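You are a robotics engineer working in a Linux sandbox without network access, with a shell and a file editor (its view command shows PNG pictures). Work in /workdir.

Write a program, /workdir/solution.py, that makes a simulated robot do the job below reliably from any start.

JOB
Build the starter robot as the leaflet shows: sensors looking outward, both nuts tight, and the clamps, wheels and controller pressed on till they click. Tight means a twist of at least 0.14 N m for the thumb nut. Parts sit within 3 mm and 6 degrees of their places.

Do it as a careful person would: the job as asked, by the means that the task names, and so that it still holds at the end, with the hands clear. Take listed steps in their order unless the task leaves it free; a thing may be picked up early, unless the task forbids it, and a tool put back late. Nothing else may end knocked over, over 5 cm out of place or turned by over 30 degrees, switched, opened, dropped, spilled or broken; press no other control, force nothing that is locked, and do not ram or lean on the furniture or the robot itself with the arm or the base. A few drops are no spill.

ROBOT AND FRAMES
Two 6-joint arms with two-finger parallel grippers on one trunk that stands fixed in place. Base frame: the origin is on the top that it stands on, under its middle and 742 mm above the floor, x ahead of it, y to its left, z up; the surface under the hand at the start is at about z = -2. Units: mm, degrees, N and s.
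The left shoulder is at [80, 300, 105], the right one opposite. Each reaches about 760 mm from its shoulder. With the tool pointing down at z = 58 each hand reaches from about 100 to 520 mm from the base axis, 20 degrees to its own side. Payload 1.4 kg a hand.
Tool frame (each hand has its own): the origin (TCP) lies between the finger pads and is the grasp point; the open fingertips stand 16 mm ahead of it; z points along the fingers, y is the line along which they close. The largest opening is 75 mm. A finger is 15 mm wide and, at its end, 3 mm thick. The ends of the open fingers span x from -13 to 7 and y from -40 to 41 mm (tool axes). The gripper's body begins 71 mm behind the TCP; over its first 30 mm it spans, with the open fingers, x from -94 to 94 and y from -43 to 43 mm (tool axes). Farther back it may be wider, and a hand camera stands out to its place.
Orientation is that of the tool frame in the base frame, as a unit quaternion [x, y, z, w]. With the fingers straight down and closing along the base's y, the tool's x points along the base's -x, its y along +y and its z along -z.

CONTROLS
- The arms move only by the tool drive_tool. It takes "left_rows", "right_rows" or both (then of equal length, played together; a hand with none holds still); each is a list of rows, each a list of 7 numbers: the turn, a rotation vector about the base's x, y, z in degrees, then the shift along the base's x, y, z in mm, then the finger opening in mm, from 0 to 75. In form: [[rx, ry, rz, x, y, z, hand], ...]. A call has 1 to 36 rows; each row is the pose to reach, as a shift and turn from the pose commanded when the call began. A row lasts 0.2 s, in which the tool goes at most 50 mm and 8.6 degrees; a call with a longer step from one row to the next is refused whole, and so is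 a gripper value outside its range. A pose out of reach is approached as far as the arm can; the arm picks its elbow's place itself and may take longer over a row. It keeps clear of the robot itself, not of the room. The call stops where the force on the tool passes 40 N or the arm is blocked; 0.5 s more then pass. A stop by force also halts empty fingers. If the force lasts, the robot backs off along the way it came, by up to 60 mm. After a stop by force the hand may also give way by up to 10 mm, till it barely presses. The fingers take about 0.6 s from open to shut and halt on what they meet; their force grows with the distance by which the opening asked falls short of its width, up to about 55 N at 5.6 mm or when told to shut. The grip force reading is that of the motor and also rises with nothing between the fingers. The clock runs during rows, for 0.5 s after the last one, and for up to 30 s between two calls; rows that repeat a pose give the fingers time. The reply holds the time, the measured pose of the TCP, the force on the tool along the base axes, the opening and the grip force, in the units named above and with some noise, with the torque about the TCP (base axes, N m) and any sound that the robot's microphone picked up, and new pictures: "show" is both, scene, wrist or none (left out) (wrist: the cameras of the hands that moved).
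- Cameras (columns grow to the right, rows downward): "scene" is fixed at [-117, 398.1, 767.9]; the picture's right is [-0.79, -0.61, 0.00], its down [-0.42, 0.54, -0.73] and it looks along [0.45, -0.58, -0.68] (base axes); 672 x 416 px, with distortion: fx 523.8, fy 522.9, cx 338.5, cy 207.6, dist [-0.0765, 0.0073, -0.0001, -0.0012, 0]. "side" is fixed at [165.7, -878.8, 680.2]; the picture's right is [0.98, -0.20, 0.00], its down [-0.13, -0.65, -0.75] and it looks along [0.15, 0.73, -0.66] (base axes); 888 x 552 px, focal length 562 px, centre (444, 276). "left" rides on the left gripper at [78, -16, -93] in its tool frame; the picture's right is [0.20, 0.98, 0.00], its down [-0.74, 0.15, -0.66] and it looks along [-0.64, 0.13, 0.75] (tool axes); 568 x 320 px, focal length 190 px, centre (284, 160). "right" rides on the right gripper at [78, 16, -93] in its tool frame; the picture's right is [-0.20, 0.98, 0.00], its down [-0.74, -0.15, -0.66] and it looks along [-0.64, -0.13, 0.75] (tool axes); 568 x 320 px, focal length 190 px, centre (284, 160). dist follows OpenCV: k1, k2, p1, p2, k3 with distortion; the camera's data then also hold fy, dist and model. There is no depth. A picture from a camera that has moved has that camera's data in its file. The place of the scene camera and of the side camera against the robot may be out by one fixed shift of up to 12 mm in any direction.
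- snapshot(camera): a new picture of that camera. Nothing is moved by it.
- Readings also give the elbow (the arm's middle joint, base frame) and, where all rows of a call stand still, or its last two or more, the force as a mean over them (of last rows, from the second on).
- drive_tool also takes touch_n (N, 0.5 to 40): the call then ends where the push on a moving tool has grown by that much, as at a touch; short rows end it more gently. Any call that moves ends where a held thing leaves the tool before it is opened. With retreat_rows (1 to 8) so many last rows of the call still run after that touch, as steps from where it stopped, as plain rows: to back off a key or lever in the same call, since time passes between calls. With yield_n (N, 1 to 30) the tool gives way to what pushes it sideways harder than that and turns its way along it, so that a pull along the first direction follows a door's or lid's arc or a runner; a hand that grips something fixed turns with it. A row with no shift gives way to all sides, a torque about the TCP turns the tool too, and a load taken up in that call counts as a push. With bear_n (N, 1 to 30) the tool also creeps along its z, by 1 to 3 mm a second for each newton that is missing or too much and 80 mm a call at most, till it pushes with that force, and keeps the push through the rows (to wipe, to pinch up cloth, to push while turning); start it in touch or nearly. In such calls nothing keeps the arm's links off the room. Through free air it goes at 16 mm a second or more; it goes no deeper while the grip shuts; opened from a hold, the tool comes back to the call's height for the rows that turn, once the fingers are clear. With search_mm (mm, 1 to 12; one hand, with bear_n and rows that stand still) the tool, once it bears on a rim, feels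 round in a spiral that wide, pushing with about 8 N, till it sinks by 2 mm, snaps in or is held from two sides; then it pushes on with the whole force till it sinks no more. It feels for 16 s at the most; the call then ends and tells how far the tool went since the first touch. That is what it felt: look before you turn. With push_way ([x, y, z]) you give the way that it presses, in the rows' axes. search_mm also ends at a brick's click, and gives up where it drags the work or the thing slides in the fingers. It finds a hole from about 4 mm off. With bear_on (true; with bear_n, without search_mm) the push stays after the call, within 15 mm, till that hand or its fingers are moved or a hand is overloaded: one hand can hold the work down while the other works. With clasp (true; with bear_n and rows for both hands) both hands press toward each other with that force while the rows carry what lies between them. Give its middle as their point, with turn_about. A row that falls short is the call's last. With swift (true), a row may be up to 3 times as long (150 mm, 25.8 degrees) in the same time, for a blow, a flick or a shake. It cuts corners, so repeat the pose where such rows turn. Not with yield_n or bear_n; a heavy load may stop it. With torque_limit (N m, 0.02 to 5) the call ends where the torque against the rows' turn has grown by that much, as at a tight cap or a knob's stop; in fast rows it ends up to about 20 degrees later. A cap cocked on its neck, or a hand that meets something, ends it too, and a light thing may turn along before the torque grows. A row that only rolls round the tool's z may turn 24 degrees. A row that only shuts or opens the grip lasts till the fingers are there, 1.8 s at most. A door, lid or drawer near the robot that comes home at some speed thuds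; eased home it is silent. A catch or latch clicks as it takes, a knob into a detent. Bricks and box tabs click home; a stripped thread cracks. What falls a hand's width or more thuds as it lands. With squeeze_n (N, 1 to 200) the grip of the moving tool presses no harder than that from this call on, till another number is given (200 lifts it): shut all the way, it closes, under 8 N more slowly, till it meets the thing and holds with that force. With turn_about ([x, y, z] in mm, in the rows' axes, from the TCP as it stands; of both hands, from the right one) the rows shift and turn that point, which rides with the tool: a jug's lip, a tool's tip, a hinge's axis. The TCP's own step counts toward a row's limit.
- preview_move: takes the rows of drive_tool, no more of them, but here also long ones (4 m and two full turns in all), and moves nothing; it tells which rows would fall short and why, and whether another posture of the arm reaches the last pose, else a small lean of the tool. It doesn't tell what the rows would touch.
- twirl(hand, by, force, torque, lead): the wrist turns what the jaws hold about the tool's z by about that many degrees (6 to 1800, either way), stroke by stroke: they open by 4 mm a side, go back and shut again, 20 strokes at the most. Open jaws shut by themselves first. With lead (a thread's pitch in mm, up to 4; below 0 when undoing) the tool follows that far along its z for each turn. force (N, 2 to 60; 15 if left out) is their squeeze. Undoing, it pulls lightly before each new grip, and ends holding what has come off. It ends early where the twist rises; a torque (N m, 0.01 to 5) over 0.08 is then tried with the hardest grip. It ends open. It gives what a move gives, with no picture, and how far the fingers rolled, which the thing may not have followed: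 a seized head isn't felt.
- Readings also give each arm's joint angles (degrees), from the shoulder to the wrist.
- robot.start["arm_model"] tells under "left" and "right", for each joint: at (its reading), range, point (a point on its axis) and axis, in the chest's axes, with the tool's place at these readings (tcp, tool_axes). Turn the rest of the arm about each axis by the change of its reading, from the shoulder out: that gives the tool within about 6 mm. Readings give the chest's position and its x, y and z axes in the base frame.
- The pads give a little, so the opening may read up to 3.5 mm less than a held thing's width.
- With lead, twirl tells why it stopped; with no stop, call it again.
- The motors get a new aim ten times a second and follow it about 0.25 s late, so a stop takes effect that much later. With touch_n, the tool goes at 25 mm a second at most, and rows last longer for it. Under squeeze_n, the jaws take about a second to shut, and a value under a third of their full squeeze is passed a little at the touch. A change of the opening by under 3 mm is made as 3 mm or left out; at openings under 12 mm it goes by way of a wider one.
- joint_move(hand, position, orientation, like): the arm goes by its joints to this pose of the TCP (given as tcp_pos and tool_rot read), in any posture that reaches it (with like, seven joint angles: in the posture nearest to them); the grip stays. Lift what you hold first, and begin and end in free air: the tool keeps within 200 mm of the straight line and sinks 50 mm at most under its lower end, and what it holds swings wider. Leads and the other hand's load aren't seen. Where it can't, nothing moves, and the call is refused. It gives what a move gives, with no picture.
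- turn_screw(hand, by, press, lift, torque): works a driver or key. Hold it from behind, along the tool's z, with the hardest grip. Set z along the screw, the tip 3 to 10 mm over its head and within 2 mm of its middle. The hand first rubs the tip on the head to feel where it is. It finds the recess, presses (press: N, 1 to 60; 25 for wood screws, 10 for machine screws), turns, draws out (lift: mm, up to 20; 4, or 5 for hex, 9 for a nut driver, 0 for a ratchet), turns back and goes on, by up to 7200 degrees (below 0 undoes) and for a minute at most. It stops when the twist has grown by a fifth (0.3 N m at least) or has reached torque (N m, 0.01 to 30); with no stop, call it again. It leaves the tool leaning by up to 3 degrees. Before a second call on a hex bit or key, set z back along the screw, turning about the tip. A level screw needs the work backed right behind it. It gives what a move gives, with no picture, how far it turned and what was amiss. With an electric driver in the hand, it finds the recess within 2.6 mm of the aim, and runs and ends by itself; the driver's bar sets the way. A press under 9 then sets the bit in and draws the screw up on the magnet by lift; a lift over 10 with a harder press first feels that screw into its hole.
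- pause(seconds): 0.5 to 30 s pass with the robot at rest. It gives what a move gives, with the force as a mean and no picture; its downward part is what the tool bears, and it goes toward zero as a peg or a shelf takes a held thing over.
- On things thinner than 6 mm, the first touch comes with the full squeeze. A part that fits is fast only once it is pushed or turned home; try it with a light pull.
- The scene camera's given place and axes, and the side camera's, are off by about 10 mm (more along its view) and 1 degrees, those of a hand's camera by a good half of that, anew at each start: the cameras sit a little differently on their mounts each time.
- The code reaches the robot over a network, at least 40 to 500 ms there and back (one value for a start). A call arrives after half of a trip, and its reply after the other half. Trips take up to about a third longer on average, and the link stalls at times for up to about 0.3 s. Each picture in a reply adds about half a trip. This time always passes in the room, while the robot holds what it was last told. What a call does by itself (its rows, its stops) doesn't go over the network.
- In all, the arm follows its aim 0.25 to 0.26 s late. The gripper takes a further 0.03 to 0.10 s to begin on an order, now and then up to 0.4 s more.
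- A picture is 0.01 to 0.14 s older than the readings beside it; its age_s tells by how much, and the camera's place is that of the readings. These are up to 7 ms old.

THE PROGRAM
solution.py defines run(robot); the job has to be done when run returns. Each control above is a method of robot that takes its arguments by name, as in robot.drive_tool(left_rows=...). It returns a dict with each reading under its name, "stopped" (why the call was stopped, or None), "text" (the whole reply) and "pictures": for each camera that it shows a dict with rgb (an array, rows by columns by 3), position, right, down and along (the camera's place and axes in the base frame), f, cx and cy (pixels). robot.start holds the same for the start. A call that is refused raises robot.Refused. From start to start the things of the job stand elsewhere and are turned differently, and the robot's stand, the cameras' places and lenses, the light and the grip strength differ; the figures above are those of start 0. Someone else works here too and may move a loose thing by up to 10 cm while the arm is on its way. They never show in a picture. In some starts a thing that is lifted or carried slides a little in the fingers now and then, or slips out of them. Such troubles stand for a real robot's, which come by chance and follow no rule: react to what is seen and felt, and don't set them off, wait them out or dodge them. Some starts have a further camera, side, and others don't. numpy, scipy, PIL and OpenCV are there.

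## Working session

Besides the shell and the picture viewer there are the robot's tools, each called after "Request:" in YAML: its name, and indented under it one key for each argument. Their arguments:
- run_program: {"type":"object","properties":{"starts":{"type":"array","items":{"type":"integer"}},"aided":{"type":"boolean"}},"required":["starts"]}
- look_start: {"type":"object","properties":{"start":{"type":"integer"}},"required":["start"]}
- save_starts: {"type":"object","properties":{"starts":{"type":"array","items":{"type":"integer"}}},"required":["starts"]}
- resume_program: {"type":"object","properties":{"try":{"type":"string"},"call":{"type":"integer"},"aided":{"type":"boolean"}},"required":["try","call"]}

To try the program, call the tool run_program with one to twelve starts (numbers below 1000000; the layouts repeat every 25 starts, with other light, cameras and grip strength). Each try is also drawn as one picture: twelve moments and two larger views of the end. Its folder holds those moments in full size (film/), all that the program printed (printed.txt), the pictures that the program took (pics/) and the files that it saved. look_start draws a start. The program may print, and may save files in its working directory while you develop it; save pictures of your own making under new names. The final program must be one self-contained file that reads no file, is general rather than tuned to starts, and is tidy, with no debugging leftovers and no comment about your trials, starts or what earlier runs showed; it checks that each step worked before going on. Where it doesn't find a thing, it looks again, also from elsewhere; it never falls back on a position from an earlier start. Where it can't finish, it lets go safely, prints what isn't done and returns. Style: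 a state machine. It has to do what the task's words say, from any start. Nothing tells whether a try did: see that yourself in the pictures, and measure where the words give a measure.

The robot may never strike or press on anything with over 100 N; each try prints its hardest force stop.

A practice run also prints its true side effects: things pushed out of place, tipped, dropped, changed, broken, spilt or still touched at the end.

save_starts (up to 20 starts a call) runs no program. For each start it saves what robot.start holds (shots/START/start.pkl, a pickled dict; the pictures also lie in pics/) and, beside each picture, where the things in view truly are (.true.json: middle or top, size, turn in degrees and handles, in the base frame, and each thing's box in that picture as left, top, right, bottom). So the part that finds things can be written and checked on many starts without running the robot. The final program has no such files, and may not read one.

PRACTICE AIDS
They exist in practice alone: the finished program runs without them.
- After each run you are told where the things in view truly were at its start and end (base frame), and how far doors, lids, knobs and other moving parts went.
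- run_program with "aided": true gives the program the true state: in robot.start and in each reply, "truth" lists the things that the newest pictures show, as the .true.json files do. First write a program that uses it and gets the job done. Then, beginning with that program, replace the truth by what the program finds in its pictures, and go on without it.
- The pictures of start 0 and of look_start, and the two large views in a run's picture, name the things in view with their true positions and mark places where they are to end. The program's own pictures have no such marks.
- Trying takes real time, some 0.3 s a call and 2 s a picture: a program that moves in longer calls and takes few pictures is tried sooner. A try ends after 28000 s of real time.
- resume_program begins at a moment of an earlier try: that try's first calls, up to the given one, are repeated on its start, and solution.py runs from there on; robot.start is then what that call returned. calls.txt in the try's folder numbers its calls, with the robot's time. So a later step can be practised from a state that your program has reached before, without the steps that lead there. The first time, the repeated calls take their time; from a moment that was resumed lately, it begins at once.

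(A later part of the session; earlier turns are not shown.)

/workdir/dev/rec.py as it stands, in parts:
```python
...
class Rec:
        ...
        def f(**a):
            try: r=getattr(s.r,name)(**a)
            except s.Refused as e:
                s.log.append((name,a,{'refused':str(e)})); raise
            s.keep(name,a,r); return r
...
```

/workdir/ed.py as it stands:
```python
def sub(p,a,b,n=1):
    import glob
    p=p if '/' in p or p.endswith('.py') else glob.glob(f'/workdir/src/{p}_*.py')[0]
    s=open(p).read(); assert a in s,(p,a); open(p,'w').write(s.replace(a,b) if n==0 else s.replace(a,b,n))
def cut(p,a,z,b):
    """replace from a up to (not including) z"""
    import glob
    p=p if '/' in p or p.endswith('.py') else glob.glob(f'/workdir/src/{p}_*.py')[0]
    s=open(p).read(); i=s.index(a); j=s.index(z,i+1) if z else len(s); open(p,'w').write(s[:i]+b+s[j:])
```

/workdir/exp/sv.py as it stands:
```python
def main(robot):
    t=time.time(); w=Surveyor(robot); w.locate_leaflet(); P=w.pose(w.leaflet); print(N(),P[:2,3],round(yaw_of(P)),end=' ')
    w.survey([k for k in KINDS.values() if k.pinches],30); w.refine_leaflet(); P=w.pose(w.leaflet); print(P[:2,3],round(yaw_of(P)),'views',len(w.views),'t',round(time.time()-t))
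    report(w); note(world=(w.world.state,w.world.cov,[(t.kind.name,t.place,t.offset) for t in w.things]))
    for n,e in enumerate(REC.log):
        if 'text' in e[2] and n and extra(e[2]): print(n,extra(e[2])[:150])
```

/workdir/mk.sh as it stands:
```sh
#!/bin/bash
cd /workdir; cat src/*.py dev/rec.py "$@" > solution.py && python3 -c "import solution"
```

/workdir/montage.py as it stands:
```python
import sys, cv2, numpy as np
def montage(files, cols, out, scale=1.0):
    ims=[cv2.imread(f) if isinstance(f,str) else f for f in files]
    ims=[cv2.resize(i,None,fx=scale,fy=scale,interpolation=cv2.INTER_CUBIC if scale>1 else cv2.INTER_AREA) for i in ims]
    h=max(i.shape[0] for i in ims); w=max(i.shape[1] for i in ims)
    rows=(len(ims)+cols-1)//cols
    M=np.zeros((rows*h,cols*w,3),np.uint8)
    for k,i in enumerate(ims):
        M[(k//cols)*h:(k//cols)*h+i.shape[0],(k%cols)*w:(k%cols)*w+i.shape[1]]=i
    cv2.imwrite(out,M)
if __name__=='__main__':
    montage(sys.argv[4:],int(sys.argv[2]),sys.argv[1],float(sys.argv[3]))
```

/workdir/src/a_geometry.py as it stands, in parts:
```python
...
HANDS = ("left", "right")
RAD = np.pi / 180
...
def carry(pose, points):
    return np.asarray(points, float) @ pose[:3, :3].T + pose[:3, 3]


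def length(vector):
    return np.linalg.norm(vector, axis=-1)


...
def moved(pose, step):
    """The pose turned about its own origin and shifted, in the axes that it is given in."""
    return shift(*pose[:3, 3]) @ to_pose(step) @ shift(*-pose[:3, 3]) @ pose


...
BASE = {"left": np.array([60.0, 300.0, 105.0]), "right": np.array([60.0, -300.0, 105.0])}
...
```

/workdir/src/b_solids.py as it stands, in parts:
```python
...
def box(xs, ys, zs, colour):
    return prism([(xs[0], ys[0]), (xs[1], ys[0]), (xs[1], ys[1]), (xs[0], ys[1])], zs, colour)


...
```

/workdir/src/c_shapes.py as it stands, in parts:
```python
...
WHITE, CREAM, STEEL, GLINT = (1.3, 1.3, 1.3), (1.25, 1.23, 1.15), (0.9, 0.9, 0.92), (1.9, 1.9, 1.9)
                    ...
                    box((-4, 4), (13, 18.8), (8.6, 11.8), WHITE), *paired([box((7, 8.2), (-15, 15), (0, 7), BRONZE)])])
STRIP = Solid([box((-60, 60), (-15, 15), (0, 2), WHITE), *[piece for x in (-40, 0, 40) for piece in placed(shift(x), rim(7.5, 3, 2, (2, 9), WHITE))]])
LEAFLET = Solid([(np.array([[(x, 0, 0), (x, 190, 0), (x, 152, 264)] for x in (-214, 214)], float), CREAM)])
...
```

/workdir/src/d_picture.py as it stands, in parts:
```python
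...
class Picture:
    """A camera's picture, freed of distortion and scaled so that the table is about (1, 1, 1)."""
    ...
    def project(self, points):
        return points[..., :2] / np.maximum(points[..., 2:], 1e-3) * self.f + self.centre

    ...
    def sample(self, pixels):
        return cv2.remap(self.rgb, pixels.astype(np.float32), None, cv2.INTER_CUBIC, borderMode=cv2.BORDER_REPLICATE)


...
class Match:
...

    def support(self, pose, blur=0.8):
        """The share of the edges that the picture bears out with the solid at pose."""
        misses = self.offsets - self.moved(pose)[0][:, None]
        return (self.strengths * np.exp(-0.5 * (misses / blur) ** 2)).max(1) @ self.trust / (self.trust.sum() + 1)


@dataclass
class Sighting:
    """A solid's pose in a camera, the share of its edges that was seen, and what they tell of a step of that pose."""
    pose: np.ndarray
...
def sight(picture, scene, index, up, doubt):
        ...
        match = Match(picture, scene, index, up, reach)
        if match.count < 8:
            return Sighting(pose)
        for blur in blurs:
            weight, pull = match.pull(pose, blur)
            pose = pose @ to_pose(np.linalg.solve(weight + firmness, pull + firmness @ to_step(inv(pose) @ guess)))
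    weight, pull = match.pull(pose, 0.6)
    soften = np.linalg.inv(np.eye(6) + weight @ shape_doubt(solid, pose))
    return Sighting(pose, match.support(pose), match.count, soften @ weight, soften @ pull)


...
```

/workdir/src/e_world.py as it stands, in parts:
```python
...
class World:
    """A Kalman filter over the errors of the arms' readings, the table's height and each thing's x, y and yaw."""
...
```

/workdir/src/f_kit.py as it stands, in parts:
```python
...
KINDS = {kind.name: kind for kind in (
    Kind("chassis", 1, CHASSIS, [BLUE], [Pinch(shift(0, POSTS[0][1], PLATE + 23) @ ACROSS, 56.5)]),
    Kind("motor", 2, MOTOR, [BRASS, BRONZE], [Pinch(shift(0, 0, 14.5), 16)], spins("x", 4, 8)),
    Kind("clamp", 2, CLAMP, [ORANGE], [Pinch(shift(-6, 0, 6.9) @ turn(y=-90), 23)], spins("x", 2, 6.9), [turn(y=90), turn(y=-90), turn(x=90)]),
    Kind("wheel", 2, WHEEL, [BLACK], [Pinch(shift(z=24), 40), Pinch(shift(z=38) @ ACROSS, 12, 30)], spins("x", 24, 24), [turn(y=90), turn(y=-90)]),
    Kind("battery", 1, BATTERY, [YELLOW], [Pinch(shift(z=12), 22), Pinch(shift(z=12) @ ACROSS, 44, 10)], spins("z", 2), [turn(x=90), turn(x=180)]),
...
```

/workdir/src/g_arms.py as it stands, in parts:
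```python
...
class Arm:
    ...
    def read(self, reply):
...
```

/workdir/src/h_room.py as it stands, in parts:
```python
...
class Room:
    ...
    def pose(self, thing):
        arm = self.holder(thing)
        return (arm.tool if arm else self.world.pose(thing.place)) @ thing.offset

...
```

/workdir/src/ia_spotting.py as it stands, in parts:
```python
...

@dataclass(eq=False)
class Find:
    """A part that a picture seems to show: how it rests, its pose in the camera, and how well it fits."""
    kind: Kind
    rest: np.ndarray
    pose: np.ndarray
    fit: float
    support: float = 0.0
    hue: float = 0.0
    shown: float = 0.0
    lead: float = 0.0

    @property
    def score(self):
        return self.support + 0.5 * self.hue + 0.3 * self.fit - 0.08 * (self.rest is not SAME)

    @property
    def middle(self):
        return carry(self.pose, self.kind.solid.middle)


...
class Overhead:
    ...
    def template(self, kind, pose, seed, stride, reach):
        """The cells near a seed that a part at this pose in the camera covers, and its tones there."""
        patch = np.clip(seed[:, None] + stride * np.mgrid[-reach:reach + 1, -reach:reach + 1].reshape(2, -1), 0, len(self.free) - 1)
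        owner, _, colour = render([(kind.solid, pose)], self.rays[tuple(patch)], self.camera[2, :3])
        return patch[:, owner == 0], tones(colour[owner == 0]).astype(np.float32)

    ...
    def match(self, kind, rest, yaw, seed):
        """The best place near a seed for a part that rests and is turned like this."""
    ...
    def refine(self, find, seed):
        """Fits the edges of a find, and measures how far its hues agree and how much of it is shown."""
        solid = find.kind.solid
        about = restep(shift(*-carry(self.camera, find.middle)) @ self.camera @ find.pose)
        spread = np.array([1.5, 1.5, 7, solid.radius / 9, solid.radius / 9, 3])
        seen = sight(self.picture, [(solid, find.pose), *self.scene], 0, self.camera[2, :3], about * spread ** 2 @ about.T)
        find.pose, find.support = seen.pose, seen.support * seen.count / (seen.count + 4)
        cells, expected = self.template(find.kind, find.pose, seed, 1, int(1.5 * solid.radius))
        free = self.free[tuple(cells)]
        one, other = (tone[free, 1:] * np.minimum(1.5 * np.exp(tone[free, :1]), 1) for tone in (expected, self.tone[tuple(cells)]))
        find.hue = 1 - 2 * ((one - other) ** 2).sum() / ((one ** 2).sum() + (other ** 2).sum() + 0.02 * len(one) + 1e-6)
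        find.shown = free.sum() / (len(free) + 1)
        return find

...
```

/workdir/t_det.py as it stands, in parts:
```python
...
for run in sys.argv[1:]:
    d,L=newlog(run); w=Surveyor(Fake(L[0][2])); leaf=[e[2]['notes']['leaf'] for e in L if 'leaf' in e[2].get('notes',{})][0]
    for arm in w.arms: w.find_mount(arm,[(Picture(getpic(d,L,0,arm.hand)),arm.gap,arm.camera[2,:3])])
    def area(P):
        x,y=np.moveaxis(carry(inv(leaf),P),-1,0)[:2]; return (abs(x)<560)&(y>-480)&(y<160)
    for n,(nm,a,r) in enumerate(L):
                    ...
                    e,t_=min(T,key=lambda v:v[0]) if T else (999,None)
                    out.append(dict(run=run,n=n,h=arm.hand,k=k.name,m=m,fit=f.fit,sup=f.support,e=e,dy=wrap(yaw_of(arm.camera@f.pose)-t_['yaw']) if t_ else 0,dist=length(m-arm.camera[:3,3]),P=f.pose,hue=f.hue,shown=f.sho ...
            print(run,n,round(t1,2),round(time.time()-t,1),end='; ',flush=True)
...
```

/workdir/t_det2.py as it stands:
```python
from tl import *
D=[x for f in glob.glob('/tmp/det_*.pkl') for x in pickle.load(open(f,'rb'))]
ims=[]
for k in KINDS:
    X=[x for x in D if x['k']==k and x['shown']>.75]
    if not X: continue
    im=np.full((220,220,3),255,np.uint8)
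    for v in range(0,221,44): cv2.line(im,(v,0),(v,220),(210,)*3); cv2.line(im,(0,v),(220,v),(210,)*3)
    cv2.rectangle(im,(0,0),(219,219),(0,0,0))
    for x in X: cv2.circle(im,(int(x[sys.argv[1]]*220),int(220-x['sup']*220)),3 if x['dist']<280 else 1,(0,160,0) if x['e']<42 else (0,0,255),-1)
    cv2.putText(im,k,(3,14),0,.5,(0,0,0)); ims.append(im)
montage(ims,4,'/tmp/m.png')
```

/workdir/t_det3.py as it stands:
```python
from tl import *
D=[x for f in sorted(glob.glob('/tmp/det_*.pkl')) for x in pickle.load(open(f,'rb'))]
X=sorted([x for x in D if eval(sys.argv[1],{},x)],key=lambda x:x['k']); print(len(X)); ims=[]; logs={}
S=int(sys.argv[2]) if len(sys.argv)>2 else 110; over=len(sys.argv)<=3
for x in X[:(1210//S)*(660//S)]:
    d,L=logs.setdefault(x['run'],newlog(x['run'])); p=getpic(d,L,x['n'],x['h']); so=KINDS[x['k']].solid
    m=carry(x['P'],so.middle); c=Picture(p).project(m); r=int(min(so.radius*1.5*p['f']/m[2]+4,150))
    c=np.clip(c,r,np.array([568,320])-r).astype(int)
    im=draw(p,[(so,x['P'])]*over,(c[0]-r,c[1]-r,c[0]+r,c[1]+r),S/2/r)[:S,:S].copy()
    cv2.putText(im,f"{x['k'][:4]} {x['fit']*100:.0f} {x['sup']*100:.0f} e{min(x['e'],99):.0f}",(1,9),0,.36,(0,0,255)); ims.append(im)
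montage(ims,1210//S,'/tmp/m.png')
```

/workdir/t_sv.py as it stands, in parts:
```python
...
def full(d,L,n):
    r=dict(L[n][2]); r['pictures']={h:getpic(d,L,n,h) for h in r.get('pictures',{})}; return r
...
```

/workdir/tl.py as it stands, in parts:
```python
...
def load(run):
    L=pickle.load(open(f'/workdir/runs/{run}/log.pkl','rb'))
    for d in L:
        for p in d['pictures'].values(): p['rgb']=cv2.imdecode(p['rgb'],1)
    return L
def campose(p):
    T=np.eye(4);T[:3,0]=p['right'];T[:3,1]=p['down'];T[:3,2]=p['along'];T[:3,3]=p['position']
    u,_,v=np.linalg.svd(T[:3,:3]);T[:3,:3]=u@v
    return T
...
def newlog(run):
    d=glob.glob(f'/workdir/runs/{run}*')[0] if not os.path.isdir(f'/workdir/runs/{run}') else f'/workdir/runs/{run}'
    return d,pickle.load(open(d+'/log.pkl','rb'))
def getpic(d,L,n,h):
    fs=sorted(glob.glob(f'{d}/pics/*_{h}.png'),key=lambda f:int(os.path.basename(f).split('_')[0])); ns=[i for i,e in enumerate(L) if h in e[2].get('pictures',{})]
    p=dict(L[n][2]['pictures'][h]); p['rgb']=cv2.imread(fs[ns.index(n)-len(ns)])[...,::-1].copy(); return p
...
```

```bash
cd /workdir && python3 - <<'E'
from ed import *
cut('d','    def support(self','@dataclass\nclass Sighting','''    def support(self, pose, blur=0.8):
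        """The share of the edges that the picture bears out with the solid at pose: of all, and in the weakest direction."""
        misses = self.offsets - self.moved(pose)[0][:, None]
        borne = (self.strengths * np.exp(-0.5 * (misses / blur) ** 2)).max(1) * self.trust
        facing = np.cos(np.arctan2(*self.across.T) - np.arange(0, 180, 15)[:, None] * RAD) ** 4
        return borne.sum() / (self.trust.sum() + 1), (facing @ borne / (facing @ self.trust + 0.3)).min()


''')
sub('d','    support: float = 0.0\n','    support: float = 0.0\n    weakest: float = 0.0\n')
sub('d','Sighting(pose, match.support(pose),','Sighting(pose, *match.support(pose),')
sub('src/ia_spotting.py','        cells, expected = self.template(find.kind, find.pose','        find.weakest = seen.weakest\n        cells, expected = self.template(find.kind, find.pose')
sub('t_det.py','hue=f.hue,','hue=f.hue,weak=f.weakest,')
sub('t_det.py','abs(x)<560','abs(x)<640')
E
(python3 t_det.py 020_start0 020_start2 020_start14 > /tmp/o1 2>&1 & python3 t_det.py 020_start17 020_start21 > /tmp/o2 2>&1; wait); tail -c 100 /tmp/o1; python3 t_det2.py weak; cp /tmp/m.png /tmp/m1.png;  python3 t_det3.py "e>42 and min(sup,weak*1.35)>.36 and shown>.7 and hue>0 and not (k=='controller' and sup>.45) and not (k=='nut' and sup>.45)" 100
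```

```text
   some = data["rgb"][::3, ::3].reshape(-1, 3).astype(float)
           ~~~~^^^^^^^
KeyError: 'rgb'Traceback (most recent call last):
  File "/workdir/t_det2.py", line 10, in <module>
    for x in X: cv2.circle(im,(int(x[sys.argv[1]]*220),int(220-x['sup']*220)),3 if x['dist']<280 else 1,(0,160,0) if x['e']<42 else (0,0,255),-1)
                                   ~^^^^^^^^^^^^^
KeyError: 'weak'
Traceback (most recent call last):
  File "/workdir/t_det3.py", line 3, in <module>
    X=sorted([x for x in D if eval(sys.argv[1],{},x)],key=lambda x:x['k']); print(len(X)); ims=[]; logs={}
                              ~~~~^^^^^^^^^^^^^^^^^^
  File "<string>", line 1, in <module>
NameError: name 'weak' is not defined
```

```bash
cd /workdir && sed -i 's/w=Surveyor(Fake/w=Watcher(Fake/' t_det.py && (python3 t_det.py 020_start0 020_start2 020_start14 > /tmp/o1 2>&1 & python3 t_det.py 020_start17 020_start21 > /tmp/o2 2>&1; wait); tail -c 100 /tmp/o1; python3 t_det2.py weak; cp /tmp/m.png /tmp/m1.png;  python3 t_det3.py "e>42 and min(sup,weak*1.35)>.36 and shown>.7 and hue>0 and not (k=='controller' and sup>.45) and not (k=='nut' and sup>.45)" 100; python3 montage.py /tmp/m.png 1 1 /tmp/m1.png /tmp/m.png; python3 -c "
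import cv2,numpy as np
i=cv2.imread('/tmp/m.png'); cv2.imwrite('/tmp/m.png',i[:np.nonzero(i.any((1,2)))[0][-1]])"
```

```text
 020_start14 17 0.09 3.5; 020_start14 18 0.11 2.7; 020_start14 19 0.1 3.1; 020_start14 21 0.09 0.9; 70
```

View /tmp/m.png

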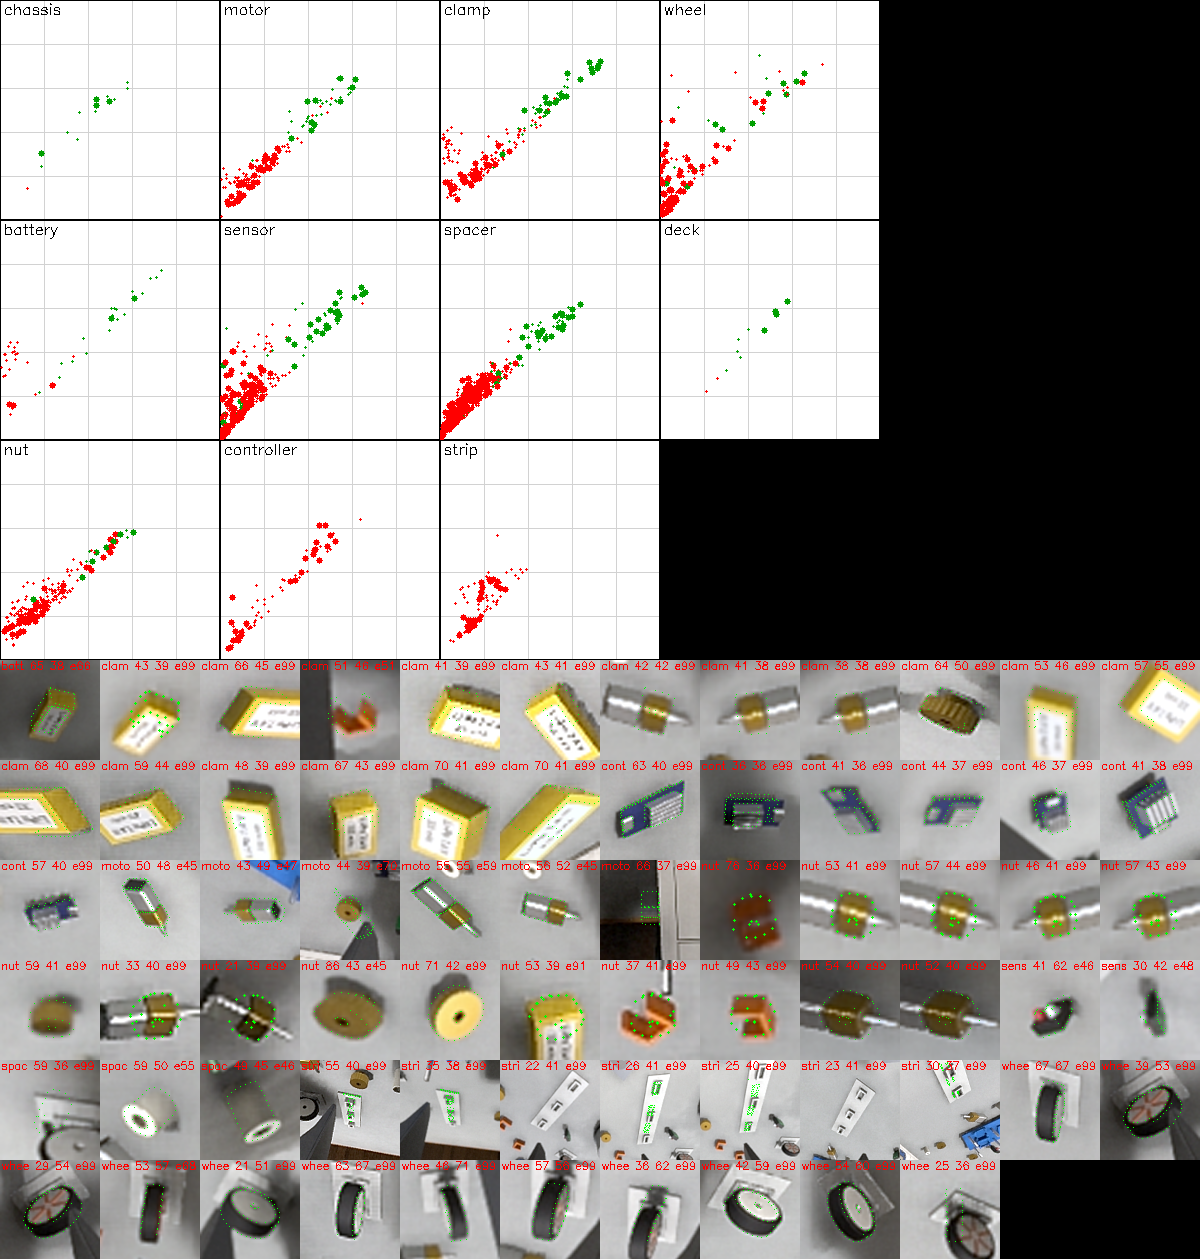

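```bash
cd /workdir && python3 - <<'E'
from ed import *
sub('src/ia_spotting.py','        find.weakest = seen.weakest\n','')
sub('src/ia_spotting.py','seen.support * seen.count','min(seen.support, 1.35 * seen.weakest) * seen.count')
sub('t_det.py','weak=f.weakest,','')
sub('c','box((-60, 60), (-15, 15), (0, 2), WHITE), *[piece for x in (-40, 0, 40)','box((-75, 75), (-15, 15), (0, 2), WHITE), *[piece for x in (-50, 0, 50)')
E
./mk.sh dev/aid.py exp/sv.py
```

```text
(no output)
```

Request:
run_program:
  starts: [2,9,14,17,6,11]
  aided: true

```text
start 2: the program ran to its end; ended at 246 s after 61 calls; force stops 0; side effects: none; picture: runs/021_start2/film.png
truly, at the start (base frame, mm): robot chassis middle [354.0, -81.0, 24.0], turned 135.0 degrees; square motor middle [258.0, -219.0, 7.0], turned 105.0 degrees; square motor middle [446.0, -200.0, 7.0], turned 157.0 degrees; spacer middle [222.0, -251.0, 11.0], turned 82.0 degrees; spacer middle [513.0, -393.0, 11.0], turned -136.0 degrees; spacer middle [76.0, -41.0, 11.0], turned -97.0 degrees; spacer middle [511.0, -122.0, 11.0], turned -2.0 degrees; deck board middle [270.0, 82.0, 16.0], turned -68.0 degrees; yellow battery middle [259.0, 247.0, 6.0], turned 43.0 degrees; wall sensor middle [285.0, -291.0, 13.0], turned -39.0 degrees; wall sensor middle [306.0, -156.0, 13.0], turned -25.0 degrees; wall sensor middle [440.0, -419.0, 13.0], turned 127.0 degrees; motor clamp middle [223.0, -76.0, 6.0], turned -34.0 degrees; drive wheel middle [157.0, -105.0, 23.0], turned -41.0 degrees; thumb nut middle [398.0, -381.0, 6.0], turned 60.0 degrees; motor clamp middle [534.0, -352.0, 6.0], turned 93.0 degrees
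truly, at the end (base frame, mm): robot chassis middle [345.0, -92.0, 24.0], turned 143.0 degrees; square motor middle [258.0, -219.0, 7.0], turned 105.0 degrees; square motor middle [446.0, -200.0, 7.0], turned 157.0 degrees; spacer middle [222.0, -251.0, 11.0], turned 82.0 degrees; spacer middle [513.0, -393.0, 11.0], turned -136.0 degrees; spacer middle [76.0, -41.0, 11.0], turned -97.0 degrees; spacer middle [499.0, -134.0, 11.0], turned 1.0 degrees; deck board middle [215.0, -7.0, 16.0], turned -49.0 degrees; yellow battery middle [106.0, 375.0, 6.0], turned 93.0 degrees; wall sensor middle [285.0, -291.0, 13.0], turned -39.0 degrees; wall sensor middle [306.0, -156.0, 13.0], turned -25.0 degrees; motor clamp middle [223.0, -76.0, 6.0], turned -34.0 degrees; drive wheel middle [157.0, -105.0, 23.0], turned -41.0 degrees; thumb nut middle [398.0, -381.0, 6.0], turned 60.0 degrees; motor clamp middle [534.0, -352.0, 6.0], turned 93.0 degrees; drive wheel middle [515.0, -293.0, 23.0], turned -56.0 degrees
222.0, -251.0]:19 spacer[513.0, -393.0]:14 spacer[76.0, -41.0]:248 spacer[499.0, -134.0]:13 deck[215.0, -7.0]:15 battery[106.0, 375.0]:999 sensor[285.0, -291.0]:17 sensor[306.0, -156.0]:15 sensor[440.0, -419.0]:17 clamp[223.0, -76.0]:16 wheel[157.0, -105.0]:17 clamp[534.0, -352.0]:15 wheel[515.0, -293.0]:14 | lack ['battery', 'spacer', 'controller', 'strip'] unsure [] table 6.0
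6 left hand out of reach, approached as far as the arm can: row 1 (row 1: joint 4 at its end (1 is at the shoulder); short by 8.0 mm and 2.0 degrees)
7 left hand out of reach, approached as far as the arm can: row 1 (row 1: joint 4 at its end (1 is at the shoulder); short by 23.0 mm and 6.0 degrees)
8 left hand out of reach, approached as far as the arm can: row 1 (row 1: joint 4 at its end (1 is at the shoulder); short by 23.0 mm and 6.0 degrees)
9 left hand out of reach, approached as far as the arm can: row 1 (row 1: joint 4 at its end (1 is at the shoulder); short by 24.0 mm and 6.0 degrees)
10 left hand out of reach, approached as far as the arm can: row 1 (row 1: joint 4 at its end (1 is at the shoulder); short by 9.0 mm and 3.0 degrees)
12 left hand out of reach, approached as far as the arm can: row 2 (row 2: joint 4 at its end (1 is at the shoulder); short by 19.0 mm and 7.0 degrees)
13 left hand out of reach, approached as far as the arm can: row 1 (row 1: joint 4 at its end (1 is at the shoulder); short by 7.0 mm and 4.0 degrees)
15 left hand out of reach, approached as far as the arm can: row 1 (row 1: joint 4 at its end (1 is at the shoulder); short by 9.0 mm and 4.0 degrees)
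17 left hand out of reach, approached as far as the arm can: row 1 (row 1: joint 4 at its end (1 is at the shoulder); short by 9.0 mm and 4.0 degrees)
19 left hand out of reach, approached as far as the arm can: row 3 (row 3: joint 4 at its end (1 is at the shoulder); short by 28.0 mm and 6.0 degrees)
20 left hand out of reach, approached as far as the arm can: row 2 (row 2: joint 4 at its end (1 is at the shoulder); short by 29.0 mm and 7.0 degrees)
21 left hand out of reach, approached as far as the arm can: row 1 (row 1: joint 4 at its end (1 is at the shoulder); short by 29.0 mm and 6.0 degrees)
22 left hand out of reach, approached as far as the arm can: row 1 (row 1: joint 4 at its end (1 is at the shoulder); short by 30.0 mm and 6.0 degrees)
25 left hand out of reach, approached as far as the arm can: row 1 (row 1: joint 4 at its end (1 is at the shoulder); short by 21.0 mm and 6.0 degrees)

start 9: the program ran to its end; ended at 282 s after 43 calls; force stops 0; side effects: none; picture: runs/021_start9/film.png
truly, at the start (base frame, mm): robot chassis middle [549.0, -49.0, 24.0], turned -8.0 degrees; square motor middle [670.0, 39.0, 8.0], turned -18.0 degrees; square motor middle [436.0, 34.0, 8.0], turned -26.0 degrees; spacer middle [806.0, -210.0, 12.0], turned -41.0 degrees; spacer middle [157.0, -203.0, 12.0], turned 145.0 degrees; spacer middle [378.0, -35.0, 12.0], turned 30.0 degrees; spacer middle [465.0, -180.0, 12.0], turned -130.0 degrees; deck board middle [694.0, -159.0, 17.0], turned -176.0 degrees; yellow battery middle [587.0, -166.0, 7.0], turned 32.0 degrees; wall sensor middle [533.0, -169.0, 14.0], turned -126.0 degrees; wall sensor middle [417.0, -69.0, 14.0], turned 159.0 degrees; wall sensor middle [540.0, 155.0,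 14.0], turned 109.0 degrees; motor clamp middle [564.0, 98.0, 7.0], turned 129.0 degrees; drive wheel middle [750.0, 111.0, 24.0], turned -160.0 degrees; thumb nut middle [220.0, -7.0, 7.0], turned -118.0 degrees; motor clamp middle [689.0, -11.0, 7.0], turned -4.0 degrees
truly, at the end (base frame, mm): robot chassis middle [549.0, -49.0, 24.0], turned -8.0 degrees; square motor middle [670.0, 39.0, 8.0], turned -18.0 degrees; square motor middle [436.0, 34.0, 8.0], turned -26.0 degrees; spacer middle [806.0, -210.0, 12.0], turned -41.0 degrees; spacer middle [157.0, -203.0, 12.0], turned 145.0 degrees; spacer middle [378.0, -35.0, 12.0], turned 30.0 degrees; spacer middle [465.0, -180.0, 12.0], turned -130.0 degrees; deck board middle [694.0, -159.0, 17.0], turned -176.0 degrees; yellow battery middle [587.0, -166.0, 7.0], turned 32.0 degrees; wall sensor middle [533.0, -169.0, 14.0], turned -126.0 degrees; wall sensor middle [417.0, -69.0, 14.0], turned 159.0 degrees; wall sensor middle [540.0, 155.0, 14.0], turned 109.0 degrees; motor clamp middle [564.0, 98.0, 7.0], turned 129.0 degrees; drive wheel middle [750.0, 111.0, 24.0], turned -160.0 degrees; thumb nut middle [220.0, -7.0, 7.0], turned -118.0 degrees; motor clamp middle [689.0, -11.0, 7.0], turned -4.0 degrees
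0 [ 547.6 -209. ] -178 [ 550.7 -205.9] -176 views 30 t 340
err 7 10 7 spacer[806.0, -210.0]:347 5 6 6 8 6 7 6 7 9 wheel[750.0, 111.0]:374 7 10 | lack ['wheel', 'spacer', 'controller'] unsure [] table -1.1
23 left hand out of reach, approached as far as the arm can: row 17 (row 17: the arm would meet the other arm; short by 7.0 mm and 1.0 degrees)

start 14: the program ran to its end; ended at 285 s after 37 calls; force stops 0; side effects: none; picture: runs/021_start14/film.png
truly, at the start (base frame, mm): robot chassis middle [435.0, -100.0, 23.0], turned 160.0 degrees; square motor middle [170.0, -178.0, 6.0], turned 159.0 degrees; square motor middle [234.0, -246.0, 6.0], turned 171.0 degrees; spacer middle [323.0, -42.0, 10.0], turned 74.0 degrees; spacer middle [337.0, 53.0, 10.0], turned 84.0 degrees; spacer middle [313.0, -120.0, 10.0], turned -51.0 degrees; spacer middle [688.0, -196.0, 10.0], turned -159.0 degrees; deck board middle [230.0, 33.0, 15.0], turned -35.0 degrees; yellow battery middle [187.0, -106.0, 6.0], turned -116.0 degrees; wall sensor middle [530.0, -303.0, 12.0], turned -62.0 degrees; wall sensor middle [383.0, -242.0, 12.0], turned -131.0 degrees; wall sensor middle [725.0, -73.0, 12.0], turned -45.0 degrees; motor clamp middle [413.0, 37.0, 5.0], turned -96.0 degrees; drive wheel middle [138.0, -12.0, 22.0], turned -69.0 degrees; thumb nut middle [325.0, -250.0, 6.0], turned -108.0 degrees; motor clamp middle [282.0, -339.0, 5.0], turned -52.0 degrees
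truly, at the end (base frame, mm): robot chassis middle [435.0, -100.0, 23.0], turned 160.0 degrees; square motor middle [170.0, -178.0, 6.0], turned 159.0 degrees; square motor middle [234.0, -246.0, 6.0], turned 171.0 degrees; spacer middle [323.0, -42.0, 10.0], turned 74.0 degrees; spacer middle [337.0, 53.0, 10.0], turned 84.0 degrees; spacer middle [313.0, -120.0, 10.0], turned -51.0 degrees; spacer middle [688.0, -196.0, 10.0], turned -159.0 degrees; deck board middle [230.0, 33.0, 15.0], turned -35.0 degrees; yellow battery middle [187.0, -106.0, 6.0], turned -116.0 degrees; wall sensor middle [530.0, -303.0, 12.0], turned -62.0 degrees; wall sensor middle [383.0, -242.0, 12.0], turned -131.0 degrees; wall sensor middle [725.0, -73.0, 12.0], turned -45.0 degrees; motor clamp middle [413.0, 37.0, 5.0], turned -96.0 degrees; drive wheel middle [138.0, -12.0, 22.0], turned -69.0 degrees; thumb nut middle [325.0, -250.0, 6.0], turned -108.0 degrees; motor clamp middle [282.0, -339.0, 5.0], turned -52.0 degrees
0 [466.5  16. ] -42 [480.8  48. ] -44 views 31 t 354
err 8 9 8 11 11 8 spacer[688.0, -196.0]:381 11 10 4 7 10 11 10 6 7 | lack ['wheel', 'sensor', 'spacer', 'nut', 'strip'] unsure [('strip', [570.0, -258.0]), ('sensor', [733.0, -67.0]), ('wheel', [442.0, -255.0]), ('sensor', [384.0, -235.0]), ('nut', [325.0, -244.0])] table -5.3

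start 17: the program ran to its end; ended at 143 s after 24 calls; force stops 0; side effects: none; picture: runs/021_start17/film.png
truly, at the start (base frame, mm): robot chassis middle [262.0, 109.0, 19.0], turned 130.0 degrees; square motor middle [329.0, 241.0, 2.0], turned 56.0 degrees; square motor middle [103.0, 133.0, 2.0], turned 22.0 degrees; spacer middle [353.0, 198.0, 6.0], turned -26.0 degrees; spacer middle [388.0, 238.0, 6.0], turned -8.0 degrees; spacer middle [272.0, 272.0, 6.0], turned 88.0 degrees; spacer middle [350.0, 141.0, 6.0], turned 76.0 degrees; deck board middle [577.0, 182.0, 11.0], turned -143.0 degrees; yellow battery middle [406.0, 20.0, 2.0], turned -82.0 degrees; wall sensor middle [379.0, 170.0, 8.0], turned -97.0 degrees; wall sensor middle [5.0, -182.0, 8.0], turned -123.0 degrees; wall sensor middle [110.0, -35.0, 8.0], turned 97.0 degrees; motor clamp middle [226.0, -82.0, 1.0], turned -64.0 degrees; drive wheel middle [509.0, 236.0, 18.0], turned -132.0 degrees; thumb nut middle [497.0, 62.0, 2.0], turned -144.0 degrees; motor clamp middle [225.0, -16.0, 1.0], turned -49.0 degrees
truly, at the end (base frame, mm): robot chassis middle [262.0, 109.0, 19.0], turned 130.0 degrees; square motor middle [329.0, 241.0, 2.0], turned 56.0 degrees; square motor middle [103.0, 133.0, 2.0], turned 22.0 degrees; spacer middle [353.0, 198.0, 6.0], turned -26.0 degrees; spacer middle [388.0, 238.0, 6.0], turned -8.0 degrees; spacer middle [272.0, 272.0, 6.0], turned 88.0 degrees; spacer middle [350.0, 141.0, 6.0], turned 76.0 degrees; deck board middle [577.0, 182.0, 11.0], turned -143.0 degrees; yellow battery middle [406.0, 20.0, 2.0], turned -82.0 degrees; wall sensor middle [379.0, 170.0, 8.0], turned -97.0 degrees; wall sensor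 middle [5.0, -182.0, 8.0], turned -123.0 degrees; wall sensor middle [110.0, -35.0, 8.0], turned 97.0 degrees; motor clamp middle [226.0, -82.0, 1.0], turned -64.0 degrees; drive wheel middle [509.0, 236.0, 18.0], turned -132.0 degrees; thumb nut middle [497.0, 62.0, 2.0], turned -144.0 degrees; motor clamp middle [225.0, -16.0, 1.0], turned -49.0 degrees
0 [448.7 -32. ] -138 [424.7 -36.6] -138 views 18 t 227
err 11 10 9 11 11 spacer[272.0, 272.0]:103 11 deck[577.0, 182.0]:17 battery[406.0, 20.0]:13 11 sensor[5.0, -182.0]:15 11 clamp[226.0, -82.0]:13 wheel[509.0, 236.0]:14 nut[497.0, 62.0]:16 11 | lack [] unsure [] table -3.9
16 left hand out of reach, approached as far as the arm can: row 16 (row 16: the arm would meet the other arm; short by 12.0 mm and 0.0 degrees)
17 right hand out of reach, approached as far as the arm can: row 1 (row 1: the arm would meet the other arm; short by 39.0 mm and 4.0 degrees)
18 right hand out of reach, approached as far as the arm can: row 1 (row 1: the arm would meet the other arm; short by 27.0 mm and 6.0 degrees)
19 right hand out of reach, approached as far as the arm can: row 1 (row 1: the arm would meet the other arm; short by 11.0 mm and 7.0 degrees)

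start 6: the program ran to its end; ended at 215 s after 28 calls; force stops 0; side effects: none; picture: runs/021_start6/film.png
truly, at the start (base frame, mm): robot chassis middle [356.0, -81.0, 23.0], turned -176.0 degrees; square motor middle [185.0, 126.0, 7.0], turned 89.0 degrees; square motor middle [247.0, -67.0, 7.0], turned 85.0 degrees; spacer middle [246.0, 118.0, 11.0], turned 92.0 degrees; spacer middle [199.0, 45.0, 11.0], turned 84.0 degrees; spacer middle [174.0, -144.0, 11.0], turned -146.0 degrees; spacer middle [288.0, -196.0, 11.0], turned -117.0 degrees; deck board middle [380.0, 259.0, 16.0], turned -69.0 degrees; yellow battery middle [389.0, 391.0, 6.0], turned 124.0 degrees; wall sensor middle [284.0, -347.0, 13.0], turned -100.0 degrees; wall sensor middle [457.0, -126.0, 13.0], turned -122.0 degrees; wall sensor middle [438.0, -255.0, 13.0], turned -1.0 degrees; motor clamp middle [231.0, 165.0, 6.0], turned 33.0 degrees; drive wheel middle [144.0, 217.0, 22.0], turned -123.0 degrees; thumb nut middle [301.0, 73.0, 6.0], turned 111.0 degrees; motor clamp middle [421.0, 17.0, 6.0], turned 18.0 degrees
truly, at the end (base frame, mm): robot chassis middle [356.0, -81.0, 23.0], turned -176.0 degrees; square motor middle [185.0, 126.0, 7.0], turned 89.0 degrees; square motor middle [247.0, -67.0, 7.0], turned 85.0 degrees; spacer middle [246.0, 118.0, 11.0], turned 92.0 degrees; spacer middle [199.0, 45.0, 11.0], turned 84.0 degrees; spacer middle [174.0, -144.0, 11.0], turned -146.0 degrees; spacer middle [288.0, -196.0, 11.0], turned -117.0 degrees; deck board middle [380.0, 259.0, 16.0], turned -69.0 degrees; yellow battery middle [389.0, 391.0, 6.0], turned 124.0 degrees; wall sensor middle [284.0, -347.0, 13.0], turned -100.0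 degrees; wall sensor middle [457.0, -126.0, 13.0], turned -122.0 degrees; wall sensor middle [438.0, -255.0, 13.0], turned -1.0 degrees; motor clamp middle [231.0, 165.0, 6.0], turned 33.0 degrees; drive wheel middle [144.0, 217.0, 22.0], turned -123.0 degrees; thumb nut middle [301.0, 73.0, 6.0], turned 111.0 degrees; motor clamp middle [421.0, 17.0, 6.0], turned 18.0 degrees
8 [460.1  88.9] -82 [456.6  73.1] -81 views 26 t 312
err chassis[356.0, -81.0]:14 motor[185.0, 126.0]:14 motor[247.0, -67.0]:14 spacer[246.0, 118.0]:13 spacer[199.0, 45.0]:14 spacer[174.0, -144.0]:14 spacer[288.0, -196.0]:14 deck[380.0, 259.0]:13 12 sensor[284.0, -347.0]:15 sensor[457.0, -126.0]:17 sensor[438.0, -255.0]:15 clamp[231.0, 165.0]:13 9 nut[301.0, 73.0]:14 clamp[421.0, 17.0]:15 | lack ['strip'] unsure [('strip', [331.0, -256.0])] table -1.9

start 11: the program ran to its end; ended at 156 s after 22 calls; force stops 0; side effects: none; picture: runs/021_start11/film.png
truly, at the start (base frame, mm): robot chassis middle [286.0, 73.0, 16.0], turned -83.0 degrees; square motor middle [237.0, 164.0, -1.0], turned 104.0 degrees; square motor middle [274.0, -61.0, -1.0], turned 83.0 degrees; spacer middle [300.0, 151.0, 3.0], turned -128.0 degrees; spacer middle [162.0, -224.0, 3.0], turned -113.0 degrees; spacer middle [146.0, 41.0, 3.0], turned 160.0 degrees; spacer middle [383.0, -38.0, 3.0], turned 116.0 degrees; deck board middle [344.0, 268.0, 8.0], turned -95.0 degrees; yellow battery middle [404.0, 141.0, -1.0], turned -109.0 degrees; wall sensor middle [175.0, -146.0, 5.0], turned -10.0 degrees; wall sensor middle [182.0, -2.0, 5.0], turned 16.0 degrees; wall sensor middle [362.0, -333.0, 5.0], turned -63.0 degrees; motor clamp middle [464.0, -50.0, -2.0], turned -62.0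 degrees; drive wheel middle [251.0, 298.0, 15.0], turned -77.0 degrees; thumb nut middle [479.0, -217.0, -1.0], turned -42.0 degrees; motor clamp middle [182.0, 142.0, -2.0], turned -122.0 degrees
truly, at the end (base frame, mm): robot chassis middle [286.0, 73.0, 16.0], turned -83.0 degrees; square motor middle [237.0, 164.0, -1.0], turned 104.0 degrees; square motor middle [274.0, -61.0, -1.0], turned 83.0 degrees; spacer middle [300.0, 151.0, 3.0], turned -128.0 degrees; spacer middle [162.0, -224.0, 3.0], turned -113.0 degrees; spacer middle [146.0, 41.0, 3.0], turned 160.0 degrees; spacer middle [383.0, -38.0, 3.0], turned 116.0 degrees; deck board middle [344.0, 268.0, 8.0], turned -95.0 degrees; yellow battery middle [404.0, 141.0, -1.0], turned -109.0 degrees; wall sensor middle [175.0, -146.0, 5.0], turned -10.0 degrees; wall sensor middle [182.0, -2.0, 5.0], turned 16.0 degrees; wall sensor middle [362.0, -333.0, 5.0], turned -63.0 degrees; motor clamp middle [464.0, -50.0, -2.0], turned -62.0 degrees; drive wheel middle [251.0, 298.0, 15.0], turned -77.0 degrees; thumb nut middle [479.0, -217.0, -1.0], turned -42.0 degrees; motor clamp middle [182.0, 142.0, -2.0], turned -122.0 degrees
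0 [516.   36.2] -82 [499.9  22.7] -85 views 22 t 238
err 5 5 4 5 6 3 6 7 7 6 4 8 8 6 8 4 | lack [] unsure [] table -5.7
```

```bash
cd /workdir && cat > t_map.py <<'E'
from tl import *
ims=[]
for run in sys.argv[1:]:
    d,L=newlog(run); st,cov,things=[e[2]['notes']['world'] for e in L if 'world' in e[2].get('notes',{})][-1]
    W=World(); W.state=st; im=np.full((400,560,3),255,np.uint8)
    px=lambda p:(int(280-p[1]*.4),int(360-p[0]*.4))
    for k,pl,off in things:
        c=carry(W.pose(pl)@off,KINDS[k].solid.corners); cv2.polylines(im,[cv2.convexHull(np.array([px(p) for p in c]))],1,(0,0,0)); cv2.putText(im,k[:2],px(c.mean(0)-(0,15,0)),0,.35,(0,0,0))
    for t in [e[2]['truth'] for e in L if 'truth' in e[2]][-1]: cv2.circle(im,px(t['centre']),2,(0,180,0),-1)
    for n,e in enumerate(L):
        for h,p in e[2].get('pictures',{}).items():
            if h in HANDS:
                a=np.array(p['position']); col=(255,0,0) if h=='left' else (0,0,255); cv2.arrowedLine(im,px(a),px(a+100*np.array(p['along'])),col); cv2.putText(im,str(n),px(a),0,.35,col)
    for h in HANDS: cv2.circle(im,px(BASE[h]),20,(99,99,99))
    ims.append(im)
montage(ims,2,'/tmp/m.png')
E
python3 t_map.py 021_start14 021_start17 021_start6 021_start2
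```

```text
(no output)
```

View /tmp/m.png

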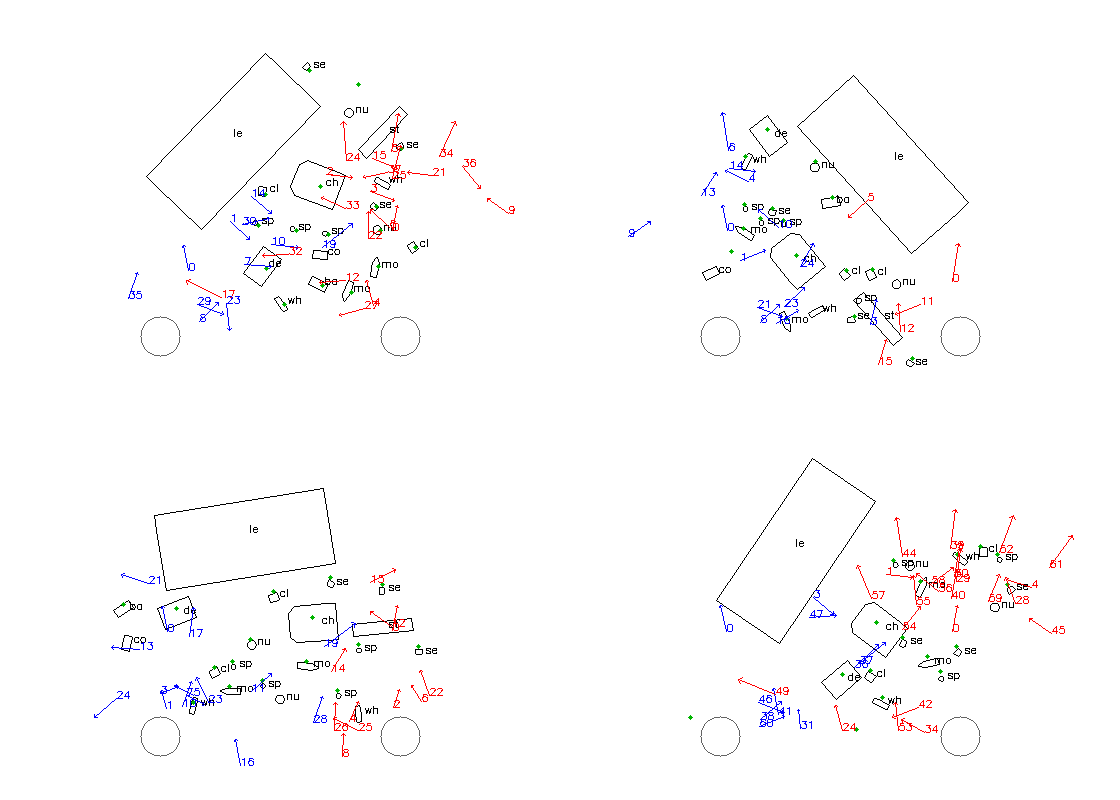

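```bash
cd /workdir && cat > t_a.py <<'E'
from tl import *
ims={}
for run in ('021_start6','021_start11','021_start9','021_start17','021_start2'):
    d,L=newlog(run); st,cov,things=[e[2]['notes']['world'] for e in L if 'world' in e[2].get('notes',{})][-1]
    W=World(); W.state=st
    for n,e in enumerate(L):
        lk=e[2].get('notes',{}).get('look')
        if not lk: continue
        pic=None
        for k,P,_ in lk[3]:
            if k in ('strip','wheel','deck') and length(P[:3,3])<(235 if run!='021_start2' or k!='deck' else 330) and P[2,3]>50:
                pic=pic or Picture(getpic(d,L,n,lk[0])); c=pic.project(P[:3,3])
                if not (30<c[1]<150): continue
                X,Y,z={'strip':(90,30,2),'wheel':(30,30,3),'deck':(45,50,12)}[k]
                g=np.dstack(np.meshgrid(np.arange(-X,X,1/3),np.arange(-Y,Y,1/3),z)); im=(np.clip(pic.sample(pic.project(carry(P,g)))[...,::-1]*.7,0,1)**.8*255).astype(np.uint8).copy()
                for x in range(X%10,2*X,10):
                    for y in range(Y%10,2*Y,10): cv2.circle(im,(x*3,y*3),1+(x==X and y==Y),(0,0,255),-1)
                ims.setdefault(k,[]).append(im)
print({k:len(v) for k,v in ims.items()})
pick=lambda v,n:[v[i] for i in np.linspace(0,len(v)-1,n).astype(int)]
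s=pick(ims['strip'],4)
cv2.imwrite('/tmp/m.png',np.vstack([np.hstack(s[:2]),np.hstack(s[2:]),np.hstack(pick(ims['wheel'],6)),np.hstack(pick(ims['deck'],3)+ims['deck'][-2:-1])]))
E
python3 t_a.py; python3 -c "
import cProfile,pstats,sys
sys.argv=['x','020_start21']
cProfile.run(open('t_det.py').read(),'/tmp/p')
pstats.Stats('/tmp/p').sort_stats('cumtime').print_stats(14)" | tail -18 | cut -c1-130
```

```text
{'wheel': 18, 'deck': 5, 'strip': 7}

   ncalls  tottime  percall  cumtime  percall filename:lineno(function)
    423/1    0.007    0.000   55.775   55.775 {built-in method builtins.exec}
      648    0.064    0.000   52.338    0.081 /workdir/src/ia_spotting.py:109(finds)
    10434    1.304    0.000   33.031    0.003 /workdir/src/ia_spotting.py:86(match)
    10700   10.772    0.001   22.189    0.002 /workdir/src/ia_spotting.py:55(gain)
39055/4891    0.034    0.000   17.860    0.004 {built-in method builtins.sorted}
     1459    0.005    0.000   17.841    0.012 /workdir/src/ia_spotting.py:120(<genexpr>)
     1020    0.085    0.000   17.836    0.017 /workdir/src/ia_spotting.py:95(refine)
     1020    0.326    0.000   16.503    0.016 /workdir/src/d_picture.py:140(sight)
   593162   11.264    0.000   11.264    0.000 {method 'reduce' of 'numpy.ufunc' objects}
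    10700    3.473    0.000   11.169    0.001 /workdir/src/ia_spotting.py:27(misfit)
     3812    0.368    0.000   10.530    0.003 /workdir/src/d_picture.py:54(__init__)
    15285    1.074    0.000   10.178    0.001 /workdir/src/d_picture.py:38(render)
    30548    5.628    0.000    8.735    0.000 /workdir/src/b_solids.py:73(cast)
    91701    0.072    0.000    8.007    0.000 {method 'sum' of 'numpy.ndarray' objects}
```

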